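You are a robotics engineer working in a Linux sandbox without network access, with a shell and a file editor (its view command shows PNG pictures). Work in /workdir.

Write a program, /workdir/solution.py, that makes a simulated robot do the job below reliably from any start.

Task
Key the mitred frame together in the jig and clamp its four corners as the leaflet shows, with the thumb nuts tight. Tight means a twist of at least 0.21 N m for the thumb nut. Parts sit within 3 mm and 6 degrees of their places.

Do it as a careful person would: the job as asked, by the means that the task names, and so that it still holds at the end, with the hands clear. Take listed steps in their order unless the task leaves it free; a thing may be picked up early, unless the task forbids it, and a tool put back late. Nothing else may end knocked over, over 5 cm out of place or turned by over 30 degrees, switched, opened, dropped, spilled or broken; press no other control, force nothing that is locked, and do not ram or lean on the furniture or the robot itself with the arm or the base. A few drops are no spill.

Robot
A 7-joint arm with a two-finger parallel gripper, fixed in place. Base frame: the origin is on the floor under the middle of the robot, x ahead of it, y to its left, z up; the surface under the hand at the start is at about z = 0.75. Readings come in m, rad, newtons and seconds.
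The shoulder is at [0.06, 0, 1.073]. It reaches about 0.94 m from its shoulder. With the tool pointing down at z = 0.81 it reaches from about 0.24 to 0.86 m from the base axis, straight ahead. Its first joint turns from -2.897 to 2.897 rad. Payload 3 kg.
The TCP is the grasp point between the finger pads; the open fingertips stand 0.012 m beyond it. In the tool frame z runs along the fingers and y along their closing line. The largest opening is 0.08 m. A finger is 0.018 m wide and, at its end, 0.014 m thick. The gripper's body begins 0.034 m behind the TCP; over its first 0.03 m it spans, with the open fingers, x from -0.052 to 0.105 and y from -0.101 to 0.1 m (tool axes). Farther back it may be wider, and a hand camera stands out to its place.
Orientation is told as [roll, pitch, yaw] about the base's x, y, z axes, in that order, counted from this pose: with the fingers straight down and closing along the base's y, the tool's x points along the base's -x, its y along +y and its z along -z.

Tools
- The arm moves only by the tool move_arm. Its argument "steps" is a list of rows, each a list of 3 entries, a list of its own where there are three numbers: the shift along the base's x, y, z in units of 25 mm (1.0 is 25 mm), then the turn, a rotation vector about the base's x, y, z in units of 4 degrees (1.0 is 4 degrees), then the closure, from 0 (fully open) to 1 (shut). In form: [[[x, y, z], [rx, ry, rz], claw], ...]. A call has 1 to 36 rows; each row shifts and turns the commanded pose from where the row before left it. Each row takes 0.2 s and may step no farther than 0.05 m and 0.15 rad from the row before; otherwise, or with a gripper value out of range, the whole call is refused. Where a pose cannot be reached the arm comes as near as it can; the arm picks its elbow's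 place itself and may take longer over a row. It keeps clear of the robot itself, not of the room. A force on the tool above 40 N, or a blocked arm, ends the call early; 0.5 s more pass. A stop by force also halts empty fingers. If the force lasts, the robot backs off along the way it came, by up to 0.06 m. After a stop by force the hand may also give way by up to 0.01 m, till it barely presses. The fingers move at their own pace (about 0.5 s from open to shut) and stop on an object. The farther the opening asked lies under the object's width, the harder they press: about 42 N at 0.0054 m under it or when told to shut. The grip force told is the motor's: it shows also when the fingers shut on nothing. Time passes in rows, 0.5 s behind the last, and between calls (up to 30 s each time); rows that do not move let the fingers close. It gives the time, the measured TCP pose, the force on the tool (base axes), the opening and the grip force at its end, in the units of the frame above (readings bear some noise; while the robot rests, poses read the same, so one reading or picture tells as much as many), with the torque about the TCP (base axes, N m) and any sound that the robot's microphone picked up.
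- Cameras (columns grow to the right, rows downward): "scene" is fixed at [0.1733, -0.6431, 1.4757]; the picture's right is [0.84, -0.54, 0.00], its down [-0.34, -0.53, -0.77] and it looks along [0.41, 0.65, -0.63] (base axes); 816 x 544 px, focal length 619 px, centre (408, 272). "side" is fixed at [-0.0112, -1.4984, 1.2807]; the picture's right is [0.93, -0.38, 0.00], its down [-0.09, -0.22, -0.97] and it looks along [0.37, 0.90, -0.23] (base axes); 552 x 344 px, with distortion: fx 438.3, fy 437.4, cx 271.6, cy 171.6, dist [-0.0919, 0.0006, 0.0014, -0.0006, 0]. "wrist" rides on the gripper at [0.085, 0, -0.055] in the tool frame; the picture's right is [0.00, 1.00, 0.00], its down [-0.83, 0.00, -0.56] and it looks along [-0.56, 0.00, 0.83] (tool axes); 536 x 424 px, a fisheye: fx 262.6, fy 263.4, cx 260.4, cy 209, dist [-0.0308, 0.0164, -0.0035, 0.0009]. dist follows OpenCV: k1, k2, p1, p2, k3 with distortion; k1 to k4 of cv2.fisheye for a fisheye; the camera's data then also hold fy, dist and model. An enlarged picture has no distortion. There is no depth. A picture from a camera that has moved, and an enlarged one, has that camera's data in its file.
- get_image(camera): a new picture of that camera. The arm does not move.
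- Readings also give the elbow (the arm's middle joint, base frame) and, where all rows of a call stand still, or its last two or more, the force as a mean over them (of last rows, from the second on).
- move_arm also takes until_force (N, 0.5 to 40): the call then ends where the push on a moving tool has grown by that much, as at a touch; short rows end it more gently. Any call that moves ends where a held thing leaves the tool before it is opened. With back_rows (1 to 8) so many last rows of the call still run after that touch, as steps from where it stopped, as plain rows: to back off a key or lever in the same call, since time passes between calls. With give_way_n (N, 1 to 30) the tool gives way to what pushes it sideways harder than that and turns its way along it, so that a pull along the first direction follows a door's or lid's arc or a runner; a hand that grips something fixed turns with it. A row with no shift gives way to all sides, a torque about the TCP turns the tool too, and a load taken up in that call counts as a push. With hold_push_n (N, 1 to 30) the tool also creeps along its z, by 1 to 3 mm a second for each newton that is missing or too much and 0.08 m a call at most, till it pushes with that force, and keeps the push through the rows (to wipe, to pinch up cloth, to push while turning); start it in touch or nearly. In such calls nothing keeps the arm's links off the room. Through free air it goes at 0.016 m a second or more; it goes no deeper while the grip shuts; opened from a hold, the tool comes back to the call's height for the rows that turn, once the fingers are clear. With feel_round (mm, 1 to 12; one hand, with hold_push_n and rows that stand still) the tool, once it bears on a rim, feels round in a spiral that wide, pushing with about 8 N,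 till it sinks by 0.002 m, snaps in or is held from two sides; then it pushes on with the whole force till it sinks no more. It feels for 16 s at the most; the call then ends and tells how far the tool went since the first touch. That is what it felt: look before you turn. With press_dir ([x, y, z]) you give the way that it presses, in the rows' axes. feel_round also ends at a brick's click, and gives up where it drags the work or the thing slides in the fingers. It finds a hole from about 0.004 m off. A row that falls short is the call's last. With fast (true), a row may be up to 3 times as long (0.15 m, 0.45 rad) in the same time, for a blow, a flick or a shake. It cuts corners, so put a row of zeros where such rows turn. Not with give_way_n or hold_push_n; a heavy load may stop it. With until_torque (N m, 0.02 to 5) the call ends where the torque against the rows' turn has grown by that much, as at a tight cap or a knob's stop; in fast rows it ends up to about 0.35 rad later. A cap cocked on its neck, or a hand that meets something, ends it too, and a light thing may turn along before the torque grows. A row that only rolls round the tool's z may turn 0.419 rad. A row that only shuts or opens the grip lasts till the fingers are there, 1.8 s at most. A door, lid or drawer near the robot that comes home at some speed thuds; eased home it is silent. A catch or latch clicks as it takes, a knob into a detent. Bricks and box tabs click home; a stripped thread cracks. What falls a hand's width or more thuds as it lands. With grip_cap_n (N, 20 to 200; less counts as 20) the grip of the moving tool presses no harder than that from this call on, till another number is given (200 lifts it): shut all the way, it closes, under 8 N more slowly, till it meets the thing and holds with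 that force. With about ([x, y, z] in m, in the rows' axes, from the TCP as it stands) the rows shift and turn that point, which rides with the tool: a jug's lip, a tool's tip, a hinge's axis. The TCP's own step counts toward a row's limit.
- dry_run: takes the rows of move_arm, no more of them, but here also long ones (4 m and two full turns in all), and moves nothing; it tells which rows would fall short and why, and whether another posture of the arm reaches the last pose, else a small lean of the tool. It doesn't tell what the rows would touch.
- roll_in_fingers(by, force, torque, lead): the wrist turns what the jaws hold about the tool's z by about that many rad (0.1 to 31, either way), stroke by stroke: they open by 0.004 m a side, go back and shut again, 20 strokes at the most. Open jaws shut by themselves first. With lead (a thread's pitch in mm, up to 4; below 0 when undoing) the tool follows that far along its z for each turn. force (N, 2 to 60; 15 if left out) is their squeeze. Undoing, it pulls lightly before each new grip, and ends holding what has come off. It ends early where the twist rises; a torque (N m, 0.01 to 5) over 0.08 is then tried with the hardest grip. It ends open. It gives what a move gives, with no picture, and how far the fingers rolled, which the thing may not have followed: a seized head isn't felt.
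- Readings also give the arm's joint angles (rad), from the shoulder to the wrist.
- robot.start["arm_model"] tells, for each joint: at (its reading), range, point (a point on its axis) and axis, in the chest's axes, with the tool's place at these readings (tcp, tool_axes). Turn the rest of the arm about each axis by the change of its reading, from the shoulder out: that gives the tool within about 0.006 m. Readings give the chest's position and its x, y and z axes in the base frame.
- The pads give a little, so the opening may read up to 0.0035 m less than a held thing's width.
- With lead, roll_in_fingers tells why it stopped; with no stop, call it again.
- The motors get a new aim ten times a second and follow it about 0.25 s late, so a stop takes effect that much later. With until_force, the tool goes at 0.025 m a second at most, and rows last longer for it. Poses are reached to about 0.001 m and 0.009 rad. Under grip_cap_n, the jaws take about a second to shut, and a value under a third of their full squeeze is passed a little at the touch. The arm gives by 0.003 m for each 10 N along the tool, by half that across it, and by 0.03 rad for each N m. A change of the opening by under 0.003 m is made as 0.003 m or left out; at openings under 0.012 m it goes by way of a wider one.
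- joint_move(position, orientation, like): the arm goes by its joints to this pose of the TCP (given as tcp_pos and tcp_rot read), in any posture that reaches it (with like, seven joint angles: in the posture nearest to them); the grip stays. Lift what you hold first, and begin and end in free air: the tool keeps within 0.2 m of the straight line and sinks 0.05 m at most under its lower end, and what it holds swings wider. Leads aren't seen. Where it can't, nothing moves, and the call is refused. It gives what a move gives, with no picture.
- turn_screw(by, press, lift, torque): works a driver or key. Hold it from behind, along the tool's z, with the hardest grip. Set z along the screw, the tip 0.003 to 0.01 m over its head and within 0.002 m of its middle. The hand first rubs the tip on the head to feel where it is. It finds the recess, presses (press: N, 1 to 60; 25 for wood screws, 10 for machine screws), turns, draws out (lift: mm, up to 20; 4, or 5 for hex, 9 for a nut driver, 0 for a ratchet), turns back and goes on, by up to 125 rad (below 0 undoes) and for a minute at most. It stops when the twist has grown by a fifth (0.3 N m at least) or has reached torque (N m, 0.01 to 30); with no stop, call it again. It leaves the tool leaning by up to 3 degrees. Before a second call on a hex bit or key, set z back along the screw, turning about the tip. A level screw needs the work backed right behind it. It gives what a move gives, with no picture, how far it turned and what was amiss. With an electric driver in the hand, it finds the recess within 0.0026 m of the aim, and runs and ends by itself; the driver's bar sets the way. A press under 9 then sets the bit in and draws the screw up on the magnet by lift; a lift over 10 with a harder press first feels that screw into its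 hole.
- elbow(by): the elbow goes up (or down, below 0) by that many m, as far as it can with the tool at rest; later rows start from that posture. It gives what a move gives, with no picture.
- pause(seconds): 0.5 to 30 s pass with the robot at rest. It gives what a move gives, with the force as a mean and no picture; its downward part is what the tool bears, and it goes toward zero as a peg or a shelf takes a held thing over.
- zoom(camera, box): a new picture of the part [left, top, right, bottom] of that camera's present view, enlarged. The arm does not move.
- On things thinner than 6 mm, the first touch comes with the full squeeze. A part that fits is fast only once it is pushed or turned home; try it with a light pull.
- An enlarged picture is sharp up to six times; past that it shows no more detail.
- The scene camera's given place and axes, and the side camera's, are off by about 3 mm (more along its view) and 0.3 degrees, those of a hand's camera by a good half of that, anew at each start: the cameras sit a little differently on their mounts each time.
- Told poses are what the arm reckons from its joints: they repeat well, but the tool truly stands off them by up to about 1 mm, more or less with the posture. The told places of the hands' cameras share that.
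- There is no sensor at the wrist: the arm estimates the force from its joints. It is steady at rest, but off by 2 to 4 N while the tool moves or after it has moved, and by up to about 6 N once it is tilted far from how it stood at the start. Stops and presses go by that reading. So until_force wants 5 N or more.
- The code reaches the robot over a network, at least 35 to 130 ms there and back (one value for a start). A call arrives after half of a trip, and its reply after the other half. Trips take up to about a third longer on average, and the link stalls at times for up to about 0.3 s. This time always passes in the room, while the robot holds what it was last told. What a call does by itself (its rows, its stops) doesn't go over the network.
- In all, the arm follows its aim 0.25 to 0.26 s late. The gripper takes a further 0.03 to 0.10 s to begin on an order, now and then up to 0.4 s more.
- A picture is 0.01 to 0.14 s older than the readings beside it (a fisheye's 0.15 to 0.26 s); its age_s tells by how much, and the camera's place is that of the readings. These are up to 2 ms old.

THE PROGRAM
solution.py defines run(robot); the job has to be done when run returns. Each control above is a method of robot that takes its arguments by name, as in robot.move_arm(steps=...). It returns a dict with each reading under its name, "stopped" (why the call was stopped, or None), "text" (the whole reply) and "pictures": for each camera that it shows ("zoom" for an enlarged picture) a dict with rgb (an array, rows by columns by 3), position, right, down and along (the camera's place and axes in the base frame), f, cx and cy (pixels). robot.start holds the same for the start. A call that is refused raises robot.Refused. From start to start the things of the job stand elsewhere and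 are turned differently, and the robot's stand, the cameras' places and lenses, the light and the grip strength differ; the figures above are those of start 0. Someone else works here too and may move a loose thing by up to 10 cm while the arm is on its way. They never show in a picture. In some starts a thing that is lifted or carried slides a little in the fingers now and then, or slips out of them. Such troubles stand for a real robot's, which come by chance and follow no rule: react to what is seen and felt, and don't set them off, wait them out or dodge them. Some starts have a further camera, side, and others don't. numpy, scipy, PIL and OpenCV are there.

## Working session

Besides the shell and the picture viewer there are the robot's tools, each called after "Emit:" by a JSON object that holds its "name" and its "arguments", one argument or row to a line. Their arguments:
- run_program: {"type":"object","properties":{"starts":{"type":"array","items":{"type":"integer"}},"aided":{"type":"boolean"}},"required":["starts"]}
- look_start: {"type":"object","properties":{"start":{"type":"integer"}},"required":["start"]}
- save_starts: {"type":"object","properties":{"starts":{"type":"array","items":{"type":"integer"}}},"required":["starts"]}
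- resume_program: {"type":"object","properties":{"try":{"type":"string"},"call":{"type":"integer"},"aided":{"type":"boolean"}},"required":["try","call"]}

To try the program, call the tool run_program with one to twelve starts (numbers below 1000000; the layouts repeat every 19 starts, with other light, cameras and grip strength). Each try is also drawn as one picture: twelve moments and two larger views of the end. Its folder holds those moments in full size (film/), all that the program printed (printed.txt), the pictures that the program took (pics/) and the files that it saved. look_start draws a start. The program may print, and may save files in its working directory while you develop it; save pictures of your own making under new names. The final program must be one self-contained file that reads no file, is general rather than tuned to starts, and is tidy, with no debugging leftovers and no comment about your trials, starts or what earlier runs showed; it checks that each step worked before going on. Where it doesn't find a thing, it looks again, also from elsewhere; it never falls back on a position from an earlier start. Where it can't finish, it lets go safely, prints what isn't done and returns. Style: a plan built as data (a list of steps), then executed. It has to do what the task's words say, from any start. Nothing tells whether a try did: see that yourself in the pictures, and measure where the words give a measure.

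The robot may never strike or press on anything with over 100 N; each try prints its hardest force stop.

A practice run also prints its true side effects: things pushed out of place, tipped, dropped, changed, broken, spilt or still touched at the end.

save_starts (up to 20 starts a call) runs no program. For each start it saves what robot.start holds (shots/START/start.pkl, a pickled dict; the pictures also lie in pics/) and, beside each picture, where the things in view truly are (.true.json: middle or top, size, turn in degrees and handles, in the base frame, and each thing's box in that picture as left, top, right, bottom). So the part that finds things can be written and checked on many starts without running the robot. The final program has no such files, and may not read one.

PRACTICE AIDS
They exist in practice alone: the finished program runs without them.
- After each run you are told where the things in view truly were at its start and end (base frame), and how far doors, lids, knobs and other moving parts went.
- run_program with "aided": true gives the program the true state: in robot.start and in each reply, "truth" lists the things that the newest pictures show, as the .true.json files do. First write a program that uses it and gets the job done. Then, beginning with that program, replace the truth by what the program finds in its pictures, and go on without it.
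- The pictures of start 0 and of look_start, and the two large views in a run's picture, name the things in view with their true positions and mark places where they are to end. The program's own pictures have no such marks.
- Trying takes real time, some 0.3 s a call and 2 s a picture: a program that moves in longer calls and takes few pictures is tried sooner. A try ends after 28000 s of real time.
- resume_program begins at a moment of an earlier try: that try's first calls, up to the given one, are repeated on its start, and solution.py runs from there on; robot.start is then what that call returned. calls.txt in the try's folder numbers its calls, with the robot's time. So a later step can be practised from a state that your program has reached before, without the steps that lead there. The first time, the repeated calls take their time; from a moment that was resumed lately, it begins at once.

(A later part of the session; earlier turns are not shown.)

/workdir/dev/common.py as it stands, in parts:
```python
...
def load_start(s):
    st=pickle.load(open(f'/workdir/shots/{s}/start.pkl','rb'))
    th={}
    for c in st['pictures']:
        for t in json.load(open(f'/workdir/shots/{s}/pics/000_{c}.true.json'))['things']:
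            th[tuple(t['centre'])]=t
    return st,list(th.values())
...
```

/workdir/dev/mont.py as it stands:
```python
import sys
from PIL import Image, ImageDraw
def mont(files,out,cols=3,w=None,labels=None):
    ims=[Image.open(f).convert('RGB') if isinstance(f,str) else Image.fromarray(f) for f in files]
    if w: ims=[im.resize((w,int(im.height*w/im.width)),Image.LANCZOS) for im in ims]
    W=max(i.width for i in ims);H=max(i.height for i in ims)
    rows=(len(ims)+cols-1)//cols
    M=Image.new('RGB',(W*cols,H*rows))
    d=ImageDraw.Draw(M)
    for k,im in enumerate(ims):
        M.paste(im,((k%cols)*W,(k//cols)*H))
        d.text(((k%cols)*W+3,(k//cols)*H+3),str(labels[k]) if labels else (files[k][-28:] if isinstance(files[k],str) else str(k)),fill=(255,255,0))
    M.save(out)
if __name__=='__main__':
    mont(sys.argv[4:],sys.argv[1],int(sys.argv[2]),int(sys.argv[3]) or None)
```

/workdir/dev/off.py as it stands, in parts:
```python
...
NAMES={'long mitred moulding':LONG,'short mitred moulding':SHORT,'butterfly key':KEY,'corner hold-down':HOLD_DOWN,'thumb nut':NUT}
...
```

```bash
cd /workdir && cat src/g_worker.py dev/hooks.py dev/tail_try.py dev/build.py
```

```text
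# --------------------------------------------------------------------------- doing the job

class Setback(Exception):
    """Something went wrong that another go may mend."""


SURVEY = ((0.72, 0), (0.72, -0.35), (0.42, -0.35), (0.38, 0), (0.42, 0.37), (0.64, 0.37))
SURVEY_HEIGHT = TABLE + 0.29


class Worker:
    def __init__(self, robot):
        self.arm, self.bench = Arm(robot), Bench()
        self.eyes = Eyes(self.arm, self.bench)
        self.held = None        # the part in the hand, with its pose in the hand's axes

    # ---- getting about

    def go(self, *goals):
        if not self.arm.move(*goals):
            raise Setback(f"a move ended early ({self.arm.reading['stopped']})")

    def travel(self, goal):
        """Goes to a pose that is clear of everything, over or round what is in the way."""
        loads = [(np.eye(4), hand_boxes(self.arm.opening if self.held else FULL_OPENING))]
        if self.held:
            loads.append((self.held.pose, self.held.kind.shape.extents[None]))
        self.go(*plan_way(self.arm.goal, goal, loads, self.bench.obstacles()))

    # ---- getting to know the table

    def find_jig(self):
        """Finds the jig, and learns from it how the hand's camera sits on its mount."""
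        arm = self.arm
        jig = self.eyes.spot_jig()
        for x, y in SURVEY:
            if jig is None:
                self.go(at_height(arm.goal, SURVEY_HEIGHT), hand_pose((x, y, SURVEY_HEIGHT), 0))
                jig = self.eyes.spot_jig()
        if jig is None:
            raise Setback("the jig is nowhere to be seen")
        views = []
        for yaw in np.array([180, 90, -90, 0]) * DEG:
            self.go(hand_pose(jig[:3, 3] + UP * 0.17, yaw + bearing(jig[:3, 3])))
            views.append(arm.look())
        arm.camera_error, before = np.eye(4), arm.camera_error
        self.bench.jig, error = calibrate(views, jig)
        arm.camera_error = before @ error
        log('cal', self.bench.jig[:3, 3], yaw_of(self.bench.jig), error[:3, 3] * 1e3, support_of(views, [(JIG, self.bench.jig)]))  #dev

    def survey(self):
        """Looks over the whole table."""
        self.arm.set_opening(FULL_OPENING)
        for x, y in SURVEY:
            self.travel(hand_pose((x, y + self.bench.jig[1, 3], SURVEY_HEIGHT), 0))
            self.eyes.take_stock()
        log('survey', [sum(p.kind is k for p in self.bench.loose) for k in KINDS], 'jig', self.bench.jig[:2, 3], quiet=False)  #dev

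    # ---- picking up

    def working_grip(self, slot, parts):
        """The best grip on one of the parts with which it can go straight into the slot; None if there is none."""
        bench = self.bench
        at_slot = bench.obstacles()
        grips = [best_grip(working_grips(part), bench.obstacles(but=part),
                           lambda grip: best_place(slot.kind, bench.jig @ slot.place, grip.hold, at_slot)[0])
                 for part in parts]
        return max(filter(None, grips), key=lambda grip: grip.merit, default=None)

    def pick(self, grip, choose_again):
        """Takes hold of a part after a close look at it and at what is round it."""
        arm, part = self.arm, grip.part
        arm.set_opening(grip.opening)
        self.travel(raised(grip.hand, 0.055))
        self.eyes.take_stock(near=0.26)
        if part not in self.bench.loose or not self.eyes.pin_down(part):
            raise Setback(f"the {part.kind.name} is not where it was")
        before, grip = grip, choose_again()
        if grip is None:
            raise Setback(f"the {part.kind.name} cannot be gripped as it lies")
        arm.set_opening(grip.opening)
        if abs(grip.hold - before.hold).max() > 1e-3:
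            self.travel(raised(grip.hand, 0.055))
        self.go(raised(grip.hand, 0.03))
        arm.look()
        self.go(raised(grip.hand, 0.03))
        if not arm.feel_to(grip.hand, 7):
            self.go(raised(arm.goal, 0.05))
            raise Setback(f"the fingers met something on the way down to the {part.kind.name}")
        pose = inverse(arm.hand) @ part.pose
        arm.grip(0)
        log('picked', part.kind.name, 'w', arm.opening * 1e3, 'open', grip.opening * 1e3, 'err', (arm.hand - grip.hand)[:3, 3] * 1e3, arm.reading['contact_force'])  #dev
        self.bench.loose.remove(part)
        if not grip.width - 9 * MM < arm.opening < grip.width + 3 * MM:
            arm.grip(grip.opening)
            self.go(raised(arm.goal, 0.05))
            raise Setback(f"the fingers missed the {part.kind.name}")
        self.held = Part(part.kind, pose)

    def carrying_grip(self, parts):
        """The best grip on one of the parts with which it can be moved elsewhere; None if there is none."""
        bench = self.bench
        grips = [best_grip(rough_grips(part, bench.level_at(part.middle)), bench.obstacles(but=part)) for part in parts]
        return max(filter(None, grips), key=lambda grip: grip.merit, default=None)

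    def put_down(self):
        """Stands the held part on a free spot within easy reach."""
        arm, bench, kind = self.arm, self.bench, self.held.kind
        hold = inverse(self.held.pose)
        pose = free_spot(bench, kind, hold, arm.goal)
        if pose is None:
            raise Setback(f"there is no room to put the {kind.name} down")
        self.travel(raised(pose @ hold, 0.015))
        arm.feel_to(raised(pose @ hold, -4 * MM))
        log('put down', kind.name, pose[:3, 3], (arm.hand - pose @ hold)[2, 3] * 1e3)  #dev
        self.let_go()
        bench.loose.append(Part(kind, pose))

    def let_go(self):
        self.arm.grip(self.arm.opening + 8 * MM)
        self.held = None
        self.go(raised(self.arm.goal, 0.06))

    def fetch(self, slot):
        """Gets a part for the slot into the hand; one that cannot be gripped upright is moved first."""
        for _ in range(4):
            parts = [part for part in self.bench.loose if part.kind is slot.kind]
            grip = self.working_grip(slot, parts)
            if grip:
                return self.pick(grip, lambda: self.working_grip(slot, [grip.part]))
            grip = self.carrying_grip(parts)
            if grip is None:
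                break
            self.pick(grip, lambda: self.carrying_grip([grip.part]))
            self.put_down()
        raise Setback(f"no {slot.kind.name} can be gripped")

    # ---- fitting

    def sight(self, slot, place):
        """Where the held part and its place are, from the same pictures: (hand, part, place)."""
        arm, bench, shape = self.arm, self.bench, slot.kind.shape
        pose = arm.hand @ self.held.pose
        views = [arm.look()]
        if shape.radius < 0.05:
            views.append(arm.zoom(np.vstack([carry(at, shape.corners) for at in (pose, place)]), 12 * MM))
        hand = views[0].hand
        pose = hand @ self.held.pose
        motion, support = fit(views[-1:], [(shape, pose)], hand, leeway(3, 1, 0.4, 0.3, 0.5, 1), reach=2.5 * MM)
        pose = motion @ pose
        marks = [(JIG, bench.jig), *bench.assembly()]
        hiders = [(shape, pose), (STUDS, bench.jig)]
        shift, seen = fit(views, marks, place, leeway(1.5, 1.5, 0.4, 0.03, 0.03, 0.3), hiders)
        log(' sight', slot.name, 'held %.2f' % support, mv(motion, hand), 'jig %.2f' % seen, mv(shift, place))  #dev
        snap(views[-1], [(shape, pose)] + [(s, shift @ p) for s, p in marks], 'sight', hiders[1:])  #dev
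        return hand, pose, shift @ place

    def line_up(self, slot, place, height):
        """Brings the held part over its place; gives the height of the hand at which the part is home."""
        arm, corners = self.arm, slot.kind.shape.corners
        for tries_left in range(7, -1, -1):
            hand, pose, target = self.sight(slot, place)
            over = raised(target, height)
            tilt = np.arccos(min(1, pose[:3, 2] @ over[:3, 2]))
            if tilt < 0.5 * DEG:
                over = nudge(frame(pose[:3, 3]), np.r_[(over - pose)[:2, 3], 0, 0, 0, turn_between(pose, over)[2]]) @ pose
            miss = np.linalg.norm((carry(over, corners) - carry(pose, corners))[:, :2], axis=1).max()
            log('  miss', miss * 1e3, mv(over @ inverse(pose), over), tilt)  #dev
            if miss < slot.play * (2 - tries_left / 7) or not tries_left:
                return hand[2, 3] - (pose[2, 3] - target[2, 3])
            self.go(over @ inverse(pose) @ hand)

    def seat(self, slot):
        arm, bench = self.arm, self.bench
        hold = inverse(self.held.pose)
        place = best_place(slot.kind, bench.jig @ slot.place, hold, bench.obstacles())[1]
        height = slot.rim + 6 * MM
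        self.travel(raised(place, height) @ hold)
        home = self.line_up(slot, place, height)
        arm.feel_to(raised(arm.goal, home - 4 * MM - arm.hand[2, 3]))
        log(' lowered', slot.name, (arm.hand[2, 3] - home) * 1e3, arm.reading['contact_force'], bool(arm.reading['stopped']))  #dev
        if slot.kind is NUT:
            return self.screw(slot, home, place)
        if arm.hand[2, 3] - home > 2.5 * MM:
            arm.run([], rest=2, hold_push_n=10, feel_round=3)
            arm.goal = arm.hand
            log(' felt', slot.name, (arm.hand[2, 3] - home) * 1e3, arm.reading['text'].split('chest axes')[-1][50:].replace('\n', ' '))  #dev
        bench.fitted[slot] = inverse(bench.jig) @ place
        self.let_go()
        self.eyes.check(slot)

    def screw(self, slot, home, place):
        arm, bench = self.arm, self.bench
        arm.zoom(carry(place, NUT.shape.corners), 20 * MM)
        for _ in range(5):
            arm.call(arm.robot.roll_in_fingers, by=25, lead=1.25, torque=0.35)
            log(' roll', (arm.hand[2, 3] - home) * 1e3, arm.reading['text'].replace('\n', ' '))  #dev
            arm.zoom(carry(place, NUT.shape.corners), 20 * MM)
            if arm.reading['stopped'] or 'twist' in arm.reading['text']:
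                break
        bench.fitted[slot] = inverse(bench.jig) @ place
        self.let_go()


import os, time, pickle
DEV = dict(n=0, arm=None, file=None, t0=time.time(), snaps=True)
def _f(a):
    if isinstance(a, np.ndarray): return np.array2string(a, precision=4 if abs(a).max(initial=0) < 1.2 else 2, suppress_small=True, separator=',', max_line_width=200).replace(' ', '')
    if isinstance(a, (float, np.floating)): return '%.3f' % a
    return str(a).replace('np.float64', '')
def log(*a, quiet=True):
    t = DEV['arm'].reading['time_s'] if DEV['arm'] else 0
    line = '%6.1f ' % t + ' '.join(_f(x) for x in a)
    if DEV['file'] is None: DEV['file'] = open('log.txt', 'w') if 'runs' in os.getcwd() or DEV['arm'] else open('/tmp/log.txt', 'w')
    DEV['file'].write(line + '\n'); DEV['file'].flush()
    if not quiet: print(line)
def snap(v, bodies, name, hiders=()):
    if not DEV['snaps'] or not DEV['arm']: return
    k = 1 if v.fisheye is None else 2
    img = cv2.resize(v.rgb, None, fx=k, fy=k, interpolation=cv2.INTER_CUBIC)
    for i, b in enumerate(bodies):
        pts, _, o = v.edges(*b, [*hiders, *bodies[:i], *bodies[i + 1:]], most=2000)
        if not len(pts): continue
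        for p, oo in zip(v.project(pts) * k, o):
            cv2.circle(img, (int((p[0] - .5) * 16), int((p[1] - .5) * 16)), 12, (0, 255, 255) if oo else (255, 0, 255), -1, cv2.LINE_AA, 4)
    os.makedirs('snaps', exist_ok=True); DEV['n'] += 1
    cv2.imwrite('snaps/%03d_%05d_%s.jpg' % (DEV['n'], DEV['arm'].reading['time_s'], name), img[..., ::-1], [1, 85])
def _plain(a):
    if isinstance(a, View): return ('view', a.rgb, a.pose, a.focal, a.centre, a.fisheye, a.hand, a.opening)
    if isinstance(a, Bench): return ('bench', a.jig, a.leaflet, [(KINDS.index(p.kind), p.pose, p.support) for p in a.loose], [(s.name, p) for s, p in a.fitted.items()])
    if isinstance(a, list): return [_plain(x) for x in a]
    return a
def _back(a):
    if isinstance(a, tuple) and len(a) and isinstance(a[0], str):
        if a[0] == 'view': return View(*a[1:])
        b = Bench(); b.jig, b.leaflet = a[1:3]; b.loose = [Part(KINDS[k], p, s) for k, p, s in a[3]]
        b.fitted = {next(s for s in SLOTS if s.name == n): p for n, p in a[4]}
        return b
    if isinstance(a, list): return [_back(x) for x in a]
    return a
def dump(name, *a):
    if not DEV['arm'] or not DEV.get('dump'): return
    os.makedirs('dumps', exist_ok=True); DEV['d'] = DEV.get('d', 0) + 1
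    pickle.dump([_plain(x) for x in a], open('dumps/%03d_%s.pkl' % (DEV['d'], name), 'wb'))
def undump(f): return [_back(x) for x in pickle.load(open(f, 'rb'))]
def mv(motion, pivot):
    m = inverse(pivot) @ motion @ pivot
    return '[%.2f %.2f %.2f|%.1f %.1f %.1f]' % (*m[:3, 3] * 1e3, *Rotation.from_matrix(m[:3, :3]).as_rotvec() * 1e3)
class Counted:
    def __init__(self, robot): self._r = robot; self.start = robot.start; self.Refused = robot.Refused; self.calls = 0
    def __getattr__(self, name):
        f = getattr(self._r, name)
        def g(**k):
            self.calls += 1
            return f(**k)
        return g
def checkpoint(w):
    a = w.arm; os.makedirs('ck', exist_ok=True)
    pickle.dump((_plain(w.bench), a.lens, a.camera_error, a.offset, a.goal, a.closure, a.reading, w.eyes.table_colour,
                 w.held and (KINDS.index(w.held.kind), w.held.pose), a.robot.calls), open('ck/%d.pkl' % a.robot.calls, 'wb'))
    log('checkpoint', a.robot.calls, 'real', time.time() - DEV['t0'])
def restore(robot, f):
    b, lens, ce, off, goal, cl, reading, tc, held, calls = pickle.load(open(f, 'rb'))
    robot.start = dict(reading, pictures={'wrist': lens}); robot.calls = calls
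    w = Worker(robot); a = w.arm
    w.bench.__dict__.update(_back(b).__dict__)
    a.camera_error, a.offset, a.goal, a.closure, w.eyes.table_colour = ce, off, goal, cl, tc
    w.held = held and Part(KINDS[held[0]], held[1])
    return w


def run(robot):
    w=Worker(Counted(robot));DEV['arm']=w.arm
    w.find_jig();w.survey()
    for slot in SLOTS[:13]:
        checkpoint(w)
        try:
            w.fetch(slot);w.seat(slot)
        except Setback as e:
            log('SETBACK',slot.name,e,quiet=False)
            if w.held:break
    w.travel(hand_pose(w.bench.jig[:3,3]+[-0.05,0,0.2],0));w.arm.look()
import sys,glob,os,re
src=''.join(open(f).read() for f in sorted(glob.glob('/workdir/src/[a-z]_*.py')))
hooks=open('/workdir/dev/hooks.py').read()
open('/workdir/dev/sol.py','w').write(src+hooks)
if len(sys.argv)>1:
    out=src+hooks+open(f'/workdir/dev/tail_{sys.argv[1]}.py').read()
else:
    out=''.join(l for l in src.splitlines(True) if not l.rstrip().endswith('#dev'))
open('/workdir/solution.py','w').write(out)
```

```bash
cd /workdir && cat src/a_geom.py src/b_parts.py
```

```text
import itertools
from dataclasses import dataclass, field
from functools import cached_property

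import cv2
import numpy as np
from scipy.spatial import cKDTree
from scipy.spatial.transform import Rotation

MM = 1e-3
DEG = np.pi / 180
UP = np.array([0.0, 0.0, 1.0])


# --------------------------------------------------------------------------- poses

def turn(vector):
    """The rotation matrix of a rotation vector."""
    return cv2.Rodrigues(np.asarray(vector, float))[0]


def turn_between(a, b):
    """The rotation vector, in base axes, that takes pose a to pose b."""
    return Rotation.from_matrix(b[:3, :3] @ a[:3, :3].T).as_rotvec()


def frame(place=(0, 0, 0), axes=None):
    pose = np.eye(4)
    pose[:3, 3] = place
    if axes is not None:
        pose[:3, :3] = axes
    return pose


def flat(x, y, z, yaw=0.0):
    return frame((x, y, z), turn((0, 0, yaw)))


def inverse(pose):
    return frame(-pose[:3, :3].T @ pose[:3, 3], pose[:3, :3].T)


def carry(pose, points):
    return np.asarray(points) @ pose[:3, :3].T + pose[:3, 3]


def shifted(pose, by):
    return frame(pose[:3, 3] + by, pose[:3, :3])


def raised(pose, by):
    return shifted(pose, UP * by)


def yaw_of(pose):
    return np.arctan2(pose[1, 0], pose[0, 0])


def wrap(angle, period=2 * np.pi):
    return (angle + period / 2) % period - period / 2


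def unit(vectors):
    return vectors / np.linalg.norm(vectors, axis=-1, keepdims=True)


def grid(*axes):
    return np.stack(np.meshgrid(*axes, indexing="ij"), -1).reshape(-1, len(axes))


def span(half, step):
    count = int(round(half / step))
    return np.arange(-count, count + 1) * step


# --------------------------------------------------------------------------- shapes

@dataclass
class Prism:
    """An upright prism over a polygon. A bore has edges but hides nothing."""
    outline: np.ndarray
    low: float
    high: float
    smooth: bool = False
    bore: bool = False

    def __post_init__(self):
        outline = np.asarray(self.outline, float)
        x, y = outline.T
        anticlockwise = x @ np.roll(y, -1) > y @ np.roll(x, -1)
        self.outline = outline if anticlockwise != self.bore else outline[::-1]
        self.sides = np.roll(self.outline, -1, 0) - self.outline

    def crossings(self, starts, ways):
        """Where each ray of the plane crosses each side (in units of its way), or NaN."""
        sx, sy = self.sides.T
        wx, wy = self.outline[:, 0] - starts[:, :1], self.outline[:, 1] - starts[:, 1:2]
        below = ways[:, :1] * sy - ways[:, 1:2] * sx + 1e-18
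        along, on_side = (wx * sy - wy * sx) / below, (wx * ways[:, 1:2] - wy * ways[:, :1]) / below
        return np.where((on_side >= 0) & (on_side < 1) & (along > 0), along, np.nan)

    def holds(self, points):
        hits = self.crossings(points[:, :2], np.tile([0.8, 0.61], (len(points), 1)))
        return (np.isfinite(hits).sum(1) % 2 == 1) & (points[:, 2] > self.low) & (points[:, 2] < self.high)

    def hides(self, points, eye):
        ways = eye - points
        ends = (np.array([self.low + 2e-5, self.high - 2e-5]) - points[:, 2:]) / (ways[:, 2:] + 1e-12)
        first, last = ends.min(1).clip(0, 1), ends.max(1).clip(0, 1)
        hits = self.crossings(points[:, :2] + ways[:, :2] * first[:, None], ways[:, :2] * (last - first)[:, None])
        return (last > first) & ((hits < 1).any(1) | (np.isfinite(hits).sum(1) % 2 == 1))

    def edges(self, step):
        """Rows of: point, direction, the normals of the two faces there, and whether it is a sharp edge."""
        normals = np.c_[unit(self.sides)[:, ::-1] * [1, -1], np.zeros(len(self.sides))]
        rows = []
        for i, (corner, side) in enumerate(zip(self.outline, self.sides)):
            count = max(1, int(np.linalg.norm(side) / step))
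            for share in (np.arange(count) + 0.5) / count:
                for z, cap in ((self.low, -UP), (self.high, UP)):
                    rows.append([*(corner + side * share), z, *unit(side), 0, *normals[i], *cap, 1])
            count = 0 if self.bore else int((self.high - self.low) / step)
            for share in (np.arange(count) + 0.5) / max(count, 1):
                z = self.low + (self.high - self.low) * share
                rows.append([*corner, z, *UP, *normals[i], *normals[i - 1], not self.smooth])
        return np.array(rows)


class Shape:
    """A rigid body made of prisms, with points strewn along its edges, which are rounded a little."""

    def __init__(self, prisms, step=2 * MM, rounding=0.0):
        self.rounding = rounding
        self.solids = [prism for prism in prisms if not prism.bore]
        rows = []
        for prism in prisms:
            edges = prism.edges(step)
            beyond = edges[:, :3] + (edges[:, 9:12] - edges[:, 6:9]) * 0.1 * MM
            flush = self.holds(beyond) & (edges[:, 5] == 0)
            rows.append(edges[~flush])
        self.points, self.directions, self.face_a, self.face_b, sharp = np.split(np.vstack(rows), [3, 6, 9, 12], 1)
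        self.sharp = sharp[:, 0] > 0
        self.corners = np.array([(*corner, z) for prism in self.solids
                                 for corner in prism.outline for z in (prism.low, prism.high)])
        self.extents = np.c_[self.corners.min(0), self.corners.max(0)]
        self.middle = self.extents.mean(1)
        self.radius = np.linalg.norm(self.corners - self.middle, axis=1).max()

    @cached_property
    def bulk(self):
        """Points along its edges and all through it."""
        inside = grid(*(np.linspace(low + 1e-4, high - 1e-4, int((high - low) / (8 * MM)) + 2)
                        for low, high in self.extents))
        return np.vstack([self.points, inside[self.holds(inside)]])

    def holds(self, points):
        return np.any([prism.holds(points) for prism in self.solids], 0)

    def hides(self, points, eye):
        """Which of the points it hides from the eye."""
        ways = unit(eye - points)
        near = np.linalg.norm(np.cross(self.middle - points, ways), axis=1) < self.radius
        if near.any():
            starts = points[near] + ways[near] * 0.5 * MM
            near[near] = np.any([prism.hides(starts, eye) for prism in self.solids], 0)
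        return near

    def seen_from(self, eye):
        """The edge points that show from there, their directions, and which of them are on the outline."""
        to_eye = unit(eye - self.points)
        a, b = (to_eye * self.face_a).sum(1), (to_eye * self.face_b).sum(1)
        outline = (a > 0) != (b > 0)
        chosen = outline | ((np.minimum(a, b) > 0.12) & self.sharp)
        chosen[chosen] = ~self.hides(self.points[chosen], eye)
        face_a, face_b = self.face_a[chosen], self.face_b[chosen]
        to_axis = -(face_a + face_b) / (1 + (face_a * face_b).sum(1, keepdims=True))
        grazed = unit(face_a * abs(b[chosen, None]) + face_b * abs(a[chosen, None]))
        points = self.points[chosen] + (to_axis + grazed) * self.rounding
        return points, self.directions[chosen], outline[chosen]


def box(x, y, z):
    return Prism([(x[0], y[0]), (x[1], y[0]), (x[1], y[1]), (x[0], y[1])], *z)


def ring(radius, at=(0, 0), count=24):
    angles = np.arange(count) * 2 * np.pi / count
    return at + np.c_[np.cos(angles), np.sin(angles)] * np.reshape(radius, (-1, 1))


def mirrored(half, axis):
    """A closed outline from one half of it and that half's mirror image."""
    half = np.array(half, float)
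    other = half[::-1] * np.where(np.arange(2) == axis, -1, 1)
    return np.vstack([half, other[abs(other[:, axis]) > 1e-9]])


# --------------------------------------------------------------------------- the things of the job

TABLE = 0.75
PLATE = 18 * MM                      # the jig's thickness
FENCE = 5.4 * MM                     # how high its pad and its corner fences stand
FRAME = np.array([90, 120]) * MM     # half the frame's outer size
WIDTH, THICK = 36 * MM, 18 * MM      # the moulding's section
STUD = np.array([105.6, 135.6]) * MM
STUD_TOP = 41 * MM
HOLD_DOWN_TOP = 30 * MM
CORNERS = [np.array(signs) for signs in ((1, 1), (1, -1), (-1, 1), (-1, -1))]


def moulding(half_length):
    """Lies along x with its long side towards -y; each mitre has half of a key's slot."""
    along, inward = np.array([-1, 1]) / 2 ** 0.5, np.array([-1, -1]) / 2 ** 0.5
    middle = np.array([half_length - WIDTH / 2, 0])
    slot = [middle + (along * a + inward * b) * MM for a, b in ((-4.55, 0), (-8.7, 12.4), (8.7, 12.4), (4.55, 0))]
    half = [(half_length, -WIDTH / 2), *slot, (half_length - WIDTH, WIDTH / 2)]
    return Shape([Prism(mirrored(half, 0), 0, THICK)], rounding=0.27 * MM)


def butterfly_key():
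    half = np.array([(0, 4), (12, 8), (12, -8), (0, -4)]) * MM
    return Shape([Prism(mirrored(half, 0), 0, 28.75 * MM)], step=MM, rounding=0.65 * MM)


def hold_down():
    """Its bore is at the origin and its notch opens towards +x."""
    layers = (((32.5, 20), (12.5, 0), 0, 7.3), ((41.6, 20), (21.6, 0), 7.3, 18), ((41.6, 20), (37, 15.4), 18, 30))
    prisms = [Prism(mirrored([(-22, 20), tip, notch], 1) * MM, low * MM, high * MM) for tip, notch, low, high in layers]
    return Shape(prisms + [Prism(ring(4.7 * MM), 0, HOLD_DOWN_TOP, bore=True)], rounding=0.2 * MM)


def thumb_nut():
    lobes = 14.7 * MM + 1.4 * MM * np.cos(np.arange(72) * np.pi / 6)
    return Shape([Prism(ring(lobes, count=72), 6.3 * MM, 19 * MM, smooth=True),
                  Prism(ring(10 * MM), 0, 6.3 * MM, smooth=True),
                  Prism(ring(4.4 * MM), 0, 19 * MM, bore=True)], step=1.5 * MM)


def jig_prisms():
    """The pad and the corner fences, on the plate's top."""
    legs = [(0, 0), (0, -22.3), (5.4, -22.3), (5.4, 5.4), (-22.3, 5.4), (-22.3, 0)]
    fence = (FRAME + 0.5 * MM) + np.array(legs) * MM
    x, y = FRAME - WIDTH - 0.5 * MM
    return [box((-x, x), (-y, y), (0, FENCE))] + [Prism(fence * signs, 0, FENCE) for signs in CORNERS]


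JIG = Shape(jig_prisms())
JIG_PLATE = Shape([box((-0.145, 0.145), (-0.175, 0.175), (-PLATE, 0))], step=8 * MM)
STUDS = Shape([Prism(ring(4.3 * MM, STUD * signs, 12), 0, STUD_TOP, smooth=True) for signs in CORNERS])
LEAFLET = Shape([box((0, 2 * MM), (-0.21, 0.21), (0, 0.3))], step=6 * MM)
LEAFLET_LEAN = frame(axes=turn((0, 30 * DEG, 0)))
LEAFLET_FOOT = TABLE + 3.5 * MM


@dataclass(eq=False)
class Kind:
    name: str
    count: int
    shape: Shape
    colour: str
    period: float       # turned by this much about its upright axis, it is the same
    closing: float      # the bearing, in its own axes, of the line along which it is gripped
    width: float        # its size along that line
    grip_at: tuple      # the TCP's place in its own axes
    slides: tuple       # other grips, as shifts along the tool's x

    @property
    def core(self):
        """How deep in its patch of colour its middle lies at the least."""
        return np.ptp(self.shape.extents[:2], axis=1).min() - 26 * MM


LONG = Kind("long moulding", 2, moulding(FRAME[1]), "orange", 360 * DEG, 90 * DEG, WIDTH,
            (0, 0, 20 * MM), (15, 0, 30, -15, 45, -30, -45))
SHORT = Kind("short moulding", 2, moulding(FRAME[0]), "orange", 360 * DEG, 90 * DEG, WIDTH,
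             (0, 0, 20 * MM), (0, 15, -15, 30, -30))
KEY = Kind("butterfly key", 4, butterfly_key(), "dark", 180 * DEG, 0, 24 * MM, (0, 0, 31.5 * MM), (0,))
HOLD_DOWN = Kind("hold-down", 4, hold_down(), "red", 360 * DEG, 90 * DEG, 40 * MM,
                 (4 * MM, 0, 27 * MM), (0, 8, -8))
NUT = Kind("thumb nut", 4, thumb_nut(), "dark", 60 * DEG, 90 * DEG, 28 * MM, (0, 0, 17 * MM), (0,))
KINDS = (LONG, SHORT, KEY, HOLD_DOWN, NUT)


@dataclass(eq=False)
class Part:
    kind: Kind
    pose: np.ndarray
    support: float = 0.0    # how much of its outline the last picture confirmed

    @property
    def body(self):
        return self.kind.shape, self.pose

    @property
    def middle(self):
        return carry(self.pose, self.kind.shape.middle)


# --------------------------------------------------------------------------- the hand

FINGERS_DOWN = np.diag([-1.0, 1.0, -1.0])
FULL_OPENING = 0.08
FINGERTIP = 12 * MM
MOUNT = frame((0.085, 0, -0.055), turn((0, -np.arctan2(0.085, 0.125), 0)) @ turn((0, 0, np.pi / 2)))
PALM = [((-24, 24), (-101, 101), (-62, -34)), ((-33, 33), (-104, 104), (-105, -62)),
        ((-53, -24), (-25, 25), (-100, -40)), ((73, 112), (-15, 15), (-88, -46)),
        ((33, 80), (-7, 7), (-110, -62)), ((-50, 50), (-95, 95), (-160, -105))]


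def finger_boxes(opening):
    """The fingers' extents (x, y, z) in tool axes: first the two tips, then their two shanks."""
    return [np.array([(-wide, wide), sorted(side * (opening / MM / 2 + np.array(thick))), long]) * MM
            for wide, thick, long in ((9, (0, 14), (-9, 12)), (10.5, (5, 26), (-36, -9))) for side in (1, -1)]


def hand_shape(opening):
    """What the hand hides from its own camera."""
    grown = np.array([-1, 1]) * 1.2 * MM
    fingers = [box(*(extents + grown)) for extents in finger_boxes(opening)]
    return Shape(fingers + [box((-0.021, 0.021), (-0.105, 0.105), (-0.06, -0.0355))], step=1)


def hand_boxes(opening):
    return np.array([*np.array(PALM) * MM, *finger_boxes(opening)])


# --------------------------------------------------------------------------- where the parts go

@dataclass(eq=False)
class Slot:
    name: str
    kind: Kind
    place: np.ndarray   # the part's pose in the jig's axes
    rim: float          # how far above its place the part can first strike something
    play: float         # how well it has to be lined up


def make_slots():
    """All slots, in the leaflet's order."""
    x, y = FRAME - WIDTH / 2
    eased = frame((0, -0.2 * MM, 0))
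    slots = [Slot("far long moulding", LONG, flat(x, 0, 0, 90 * DEG) @ eased, FENCE, 0.3 * MM),
             Slot("near long moulding", LONG, flat(-x, 0, 0, -90 * DEG) @ eased, FENCE, 0.3 * MM),
             Slot("left short moulding", SHORT, flat(0, y, 0, 180 * DEG) @ eased, THICK, 0.3 * MM),
             Slot("right short moulding", SHORT, flat(0, -y, 0, 0) @ eased, THICK, 0.3 * MM)]
    for kind, at, z, yaw, rim, play in ((KEY, np.array([x, y]), 0, 90 * DEG, THICK, 0.25 * MM),
                                        (HOLD_DOWN, STUD + 0.2 * MM, 0, 180 * DEG, STUD_TOP, 0.4 * MM),
                                        (NUT, STUD, HOLD_DOWN_TOP, 0, STUD_TOP - HOLD_DOWN_TOP, 0.4 * MM)):
        for signs, corner in zip(CORNERS, ("far left", "far right", "near left", "near right")):
            place = flat(*at * signs, z, np.arctan2(signs[1], signs[0]) + yaw)
            slots.append(Slot(f"{corner} {kind.name}", kind, place, rim, play))
    return slots


SLOTS = make_slots()
```

View /workdir/start0/pics/000_scene.png

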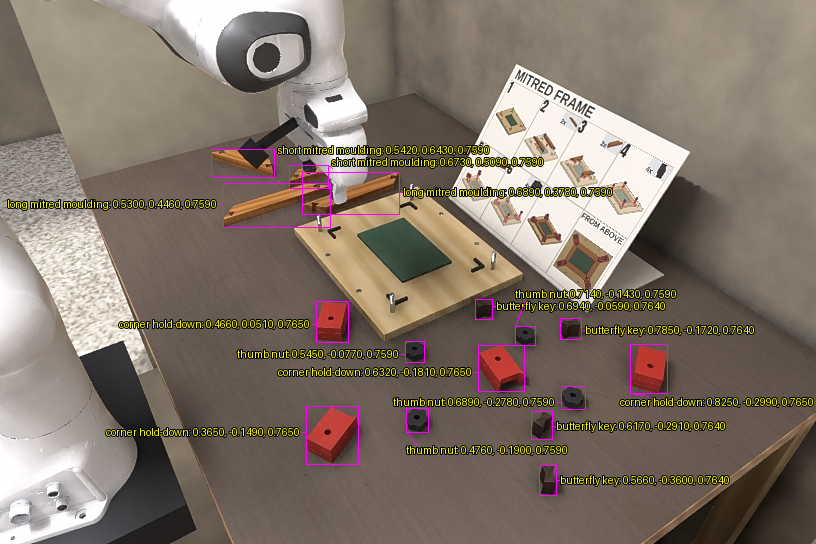

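```bash
cd /workdir && ls runs; tail -n 22 runs/012_start0/log.txt | cut -c1-900; tail -n 14 runs/012_start0/calls.txt | cut -c1-250; cat dev/off.py; ls shots shots/0
```

```text
002_start0
004_start0
005_start0
006_start0
007_start17
007_start18
007_start2
007_start4
007_start5
007_start9
008_start9
009_start14
009_start17
009_start18
009_start2
009_start5
010_start0
011_start0
012_start0
 403.4  check near right hold-down jig 0.70 part 0.94 [0.45 0.53 -0.00|0.0 -0.0 -4.0]
 403.4 checkpoint 333 real 335.057
 407.6   still thumb nut 0.962 1.529
 407.6   still thumb nut 0.776 0.567
 407.6 pin thumb nut 0.981 [0.65 1.37 0.00|0.0 0.0 -6.7]
 413.9 picked thumb nut w 27.200 open 40.000 err [0.2602,-0.1447,0.0218] [-0.9, 2.1, 1.1]
 418.5  sight far left thumb nut held 0.97 [0.47 0.22 -0.41|0.1 2.6 2.3] jig 0.71 [-1.18 0.72 0.32|0.0 0.0 -0.3]
 418.5   miss 1.890 [-0.95 1.61 -0.00|-0.0 0.0 1.5] 0.001
 420.2  sight far left thumb nut held 0.95 [0.48 0.23 -0.40|0.0 3.2 1.8] jig 0.72 [-1.17 0.96 0.24|0.0 -0.0 -1.1]
 420.2   miss 0.650 [-0.40 -0.51 0.00|-0.0 0.0 0.0] 0.001
 422.0  sight far left thumb nut held 0.94 [0.58 0.32 -0.40|0.5 2.9 2.4] jig 0.71 [-1.18 0.67 0.27|0.0 0.0 -0.0]
 422.0   miss 0.749 [0.66 -0.28 0.00|-0.0 0.0 1.9] 0.000
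 423.7  sight far left thumb nut held 0.97 [0.50 0.26 -0.44|0.2 3.0 2.0] jig 0.73 [-1.16 0.72 0.19|0.0 0.0 -1.0]
 423.7   miss 0.772 [-0.60 0.47 -0.00|-0.0 0.0 0.6] 0.001
 425.5  sight far left thumb nut held 0.97 [0.51 0.26 -0.44|0.3 2.7 2.3] jig 0.71 [-1.23 0.72 0.14|0.0 -0.0 -0.7]
 425.5   miss 0.669 [-0.40 -0.52 0.00|-0.0 0.0 0.9] 0.000
 427.2  sight far left thumb nut held 0.95 [0.51 0.25 -0.43|0.3 3.3 1.9] jig 0.71 [-1.19 0.75 0.26|0.0 0.0 -0.5]
 427.2   miss 0.372 [0.09 0.35 -0.00|-0.0 0.0 0.7] 0.001
 429.4  lowered far left thumb nut 7.298 [1.2, 2.6, -1.5] True
 492.0  roll 3.991 time_s: 492.0 tcp_pos: [0.7704, 0.2861, 0.819] tcp_rot: [0.005, -0.003, -1.497] contact_force: [0.6, 0.7, -0.9] mean force: [0.61, 0.8, -0.92] wrist_torque: [-0.09, 0.19, 0.13] gripper_width: 0.0426 gripper_force: 0.0 joint angles: [0.527, 1.03, -0.222, 1.14, 0.222, 0.991, 1.787] elbow: [0.339, 0.1411, 1.1669] chest position: [-0.0001, -0.0001, 1.073] chest axes: [[1.0, 0.0, 0.0], [0.0, 1.0, 0.0], [0.0, 0.0, 1.0]] fingers rolled: 17.977 strokes: 7
 553.6  roll 0.327 time_s: 553.6 tcp_pos: [0.7706, 0.2857, 0.8152] tcp_rot: [-0.016, -0.005, -1.513] contact_force: [-0.8, 0.3, -0.5] mean force: [-0.81, 0.38, -0.64] wrist_torque: [-0.13, 0.03, 0.07] gripper_width: 0.0426 gripper_force: 0.1 joint angles: [0.522, 1.052, -0.225, 1.103, 0.23, 1.026, 1.798] elbow: [0.3422, 0.141, 1.1601] chest position: [-0.0001, -0.0001, 1.073] chest axes: [[1.0, 0.0, 0.0], [0.0, 1.0, 0.0], [0.0, 0.0, 1.0]] fingers rolled: 15.708 strokes: 6
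 588.4  roll -1.232 time_s: 588.4 tcp_pos: [0.7707, 0.2855, 0.8138] tcp_rot: [0.007, 0.018, 1.424] contact_force: [-0.3, 1.1, -1.0] mean force: [-0.35, 1.16, -1.0] wrist_torque: [-0.33, -0.05, 0.08] gripper_width: 0.0426 gripper_force: 0.0 joint angles: [0.234, 1.056, 0.243, 1.103, -0.264, 1.026, -0.927] elbow: [0.3611, 0.092, 1.159] chest position: [-0.0001, -0.0001, 1.073] chest axes: [[1.0, 0.0, 0.0], [0.0, 1.0, 0.0], [0.0, 0.0, 1.0]] fingers rolled: 4.102 strokes: 4 stopped: the twist at the wrist rose to the torque asked for
358 427.4 s get_image
359 427.5 s zoom
360 429.4 s move_arm
361 429.6 s zoom
362 492.0 s roll_in_fingers
363 492.1 s zoom
364 553.6 s roll_in_fingers
365 553.7 s zoom
366 588.4 s roll_in_fingers
367 588.5 s zoom
368 589.3 s move_arm
369 590.9 s move_arm
370 594.8 s move_arm
371 594.9 s get_image
import sys,glob,time,json
sys.path.insert(0,'/workdir/dev')
from sol import *
from common import load_pic,load_start
from mont import mont
from PIL import Image
np.set_printoptions(precision=3,suppress=True,linewidth=160)
def lv(path,err=np.eye(4),opening=0.08):
    p=load_pic(path)
    told=frame(p['position'],np.array([p['right'],p['down'],p['along']]).T)
    told[:3,:3]=Rotation.from_matrix(told[:3,:3]).as_matrix()
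    v=View(p['rgb'],told@err,(p['f'],p.get('fy',p['f'])),(p['cx'],p['cy']),p['dist'] if p.get('model')=='fisheye' else None,told@inverse(MOUNT),opening)
    v.told=told;v.path=path
    return v
def draw(v,bodies,k=1,hiders=(),colour=(0,255,255),img=None):
    if img is None: img=cv2.resize(v.rgb,None,fx=k,fy=k,interpolation=cv2.INTER_CUBIC)
    for i,b in enumerate(bodies):
        pts,_,o=v.edges(*b,[*hiders,*bodies[:i],*bodies[i+1:]],most=2000)
        if not len(pts):continue
        for p,oo in zip(v.project(pts)*k,o):
            cv2.circle(img,(int((p[0]-.5)*16),int((p[1]-.5)*16)),10,colour if oo else (255,0,255),-1,cv2.LINE_AA,4)
    return img
def masks(t):
    img=t.rgb.copy()//2
    for n,c in dict(red=(255,0,0),orange=(255,160,0),green=(0,255,0),white=(255,255,255),dark=(0,120,255)).items():
        img[t.colours[n]]=c
    img[~t.valid]//=3
    return img
NAMES={'long mitred moulding':LONG,'short mitred moulding':SHORT,'butterfly key':KEY,'corner hold-down':HOLD_DOWN,'thumb nut':NUT}
def truth(s):
    out=[]
    for t in load_start(s%19)[1]:
        k=NAMES.get(t['name'])
        if k: out.append(Part(k,flat(*t['centre'][:2],0.75,t['yaw']*DEG)@frame(-k.shape.middle*[1,1,0])))
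    return out
def match(kind,pose,tr):
    c=carry(pose,kind.shape.middle)
    return any(p.kind is kind and np.linalg.norm((p.middle-c)[:2])<0.007 and abs(wrap(yaw_of(p.pose)-yaw_of(pose),kind.period))<8*DEG for p in tr)
shots:
0
1
10
11
12
13
14
15
16
17
18
2
3
4
5
6
7
8
9

shots/0:
pics
start.pkl
```

```bash
cd /workdir && cat dev/common.py | head -40; cat > /tmp/t1.py <<'E'
import sys; sys.path.insert(0,'/workdir/dev')
from off import *
for s in range(19):
    st,tr=load_start(s)
    for t in tr:
        if t['name'] not in NAMES: print(s,{k:v for k,v in t.items() if k!='box'})
E
dev/py /tmp/t1.py | cut -c1-260 | head -50
```

```text
import pickle,json,numpy as np,cv2,os,glob
from PIL import Image
def load_start(s):
    st=pickle.load(open(f'/workdir/shots/{s}/start.pkl','rb'))
    th={}
    for c in st['pictures']:
        for t in json.load(open(f'/workdir/shots/{s}/pics/000_{c}.true.json'))['things']:
            th[tuple(t['centre'])]=t
    return st,list(th.values())
def load_pic(path):
    p=json.load(open(path.replace('.png','.json')))
    for k in('position','right','down','along'):p[k]=np.array(p[k],float)
    p['rgb']=np.array(Image.open(path).convert('RGB'))
    return p
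def proj(p,X):
    X=np.asarray(X,float)
    d=X-p['position']
    x=d@p['right'];y=d@p['down'];z=d@p['along']
    m=p.get('model');fy=p.get('fy',p['f'])
    if m=='fisheye':
        r=np.hypot(x,y);th=np.arctan2(r,z);k=p['dist']
        td=th*(1+k[0]*th**2+k[1]*th**4+k[2]*th**6+k[3]*th**8)
        s=td/np.maximum(r,1e-12);a=x*s;b=y*s
    else:
        a=x/z;b=y/z
        if m=='radial':
            k1,k2,p1,p2,k3=p['dist'];r2=a*a+b*b;g=1+k1*r2+k2*r2*r2+k3*r2**3
            a,b=a*g+2*p1*a*b+p2*(r2+2*a*a),b*g+p1*(r2+2*b*b)+2*p2*a*b
    return np.stack([p['f']*a+p['cx'],fy*b+p['cy']],-1)
def ortho(p,x0,x1,y0,y1,z,res):
    # rows: x decreasing ; cols: y decreasing (as seen from the robot)
    xs=np.arange(x1,x0,-res);ys=np.arange(y1,y0,-res)
    G=np.stack([*np.meshgrid(xs,ys,indexing='ij'),np.full((len(xs),len(ys)),z)],-1)
    uv=proj(p,G).astype(np.float32)-0.5
    return cv2.remap(p['rgb'],uv[...,0],uv[...,1],cv2.INTER_CUBIC)
```

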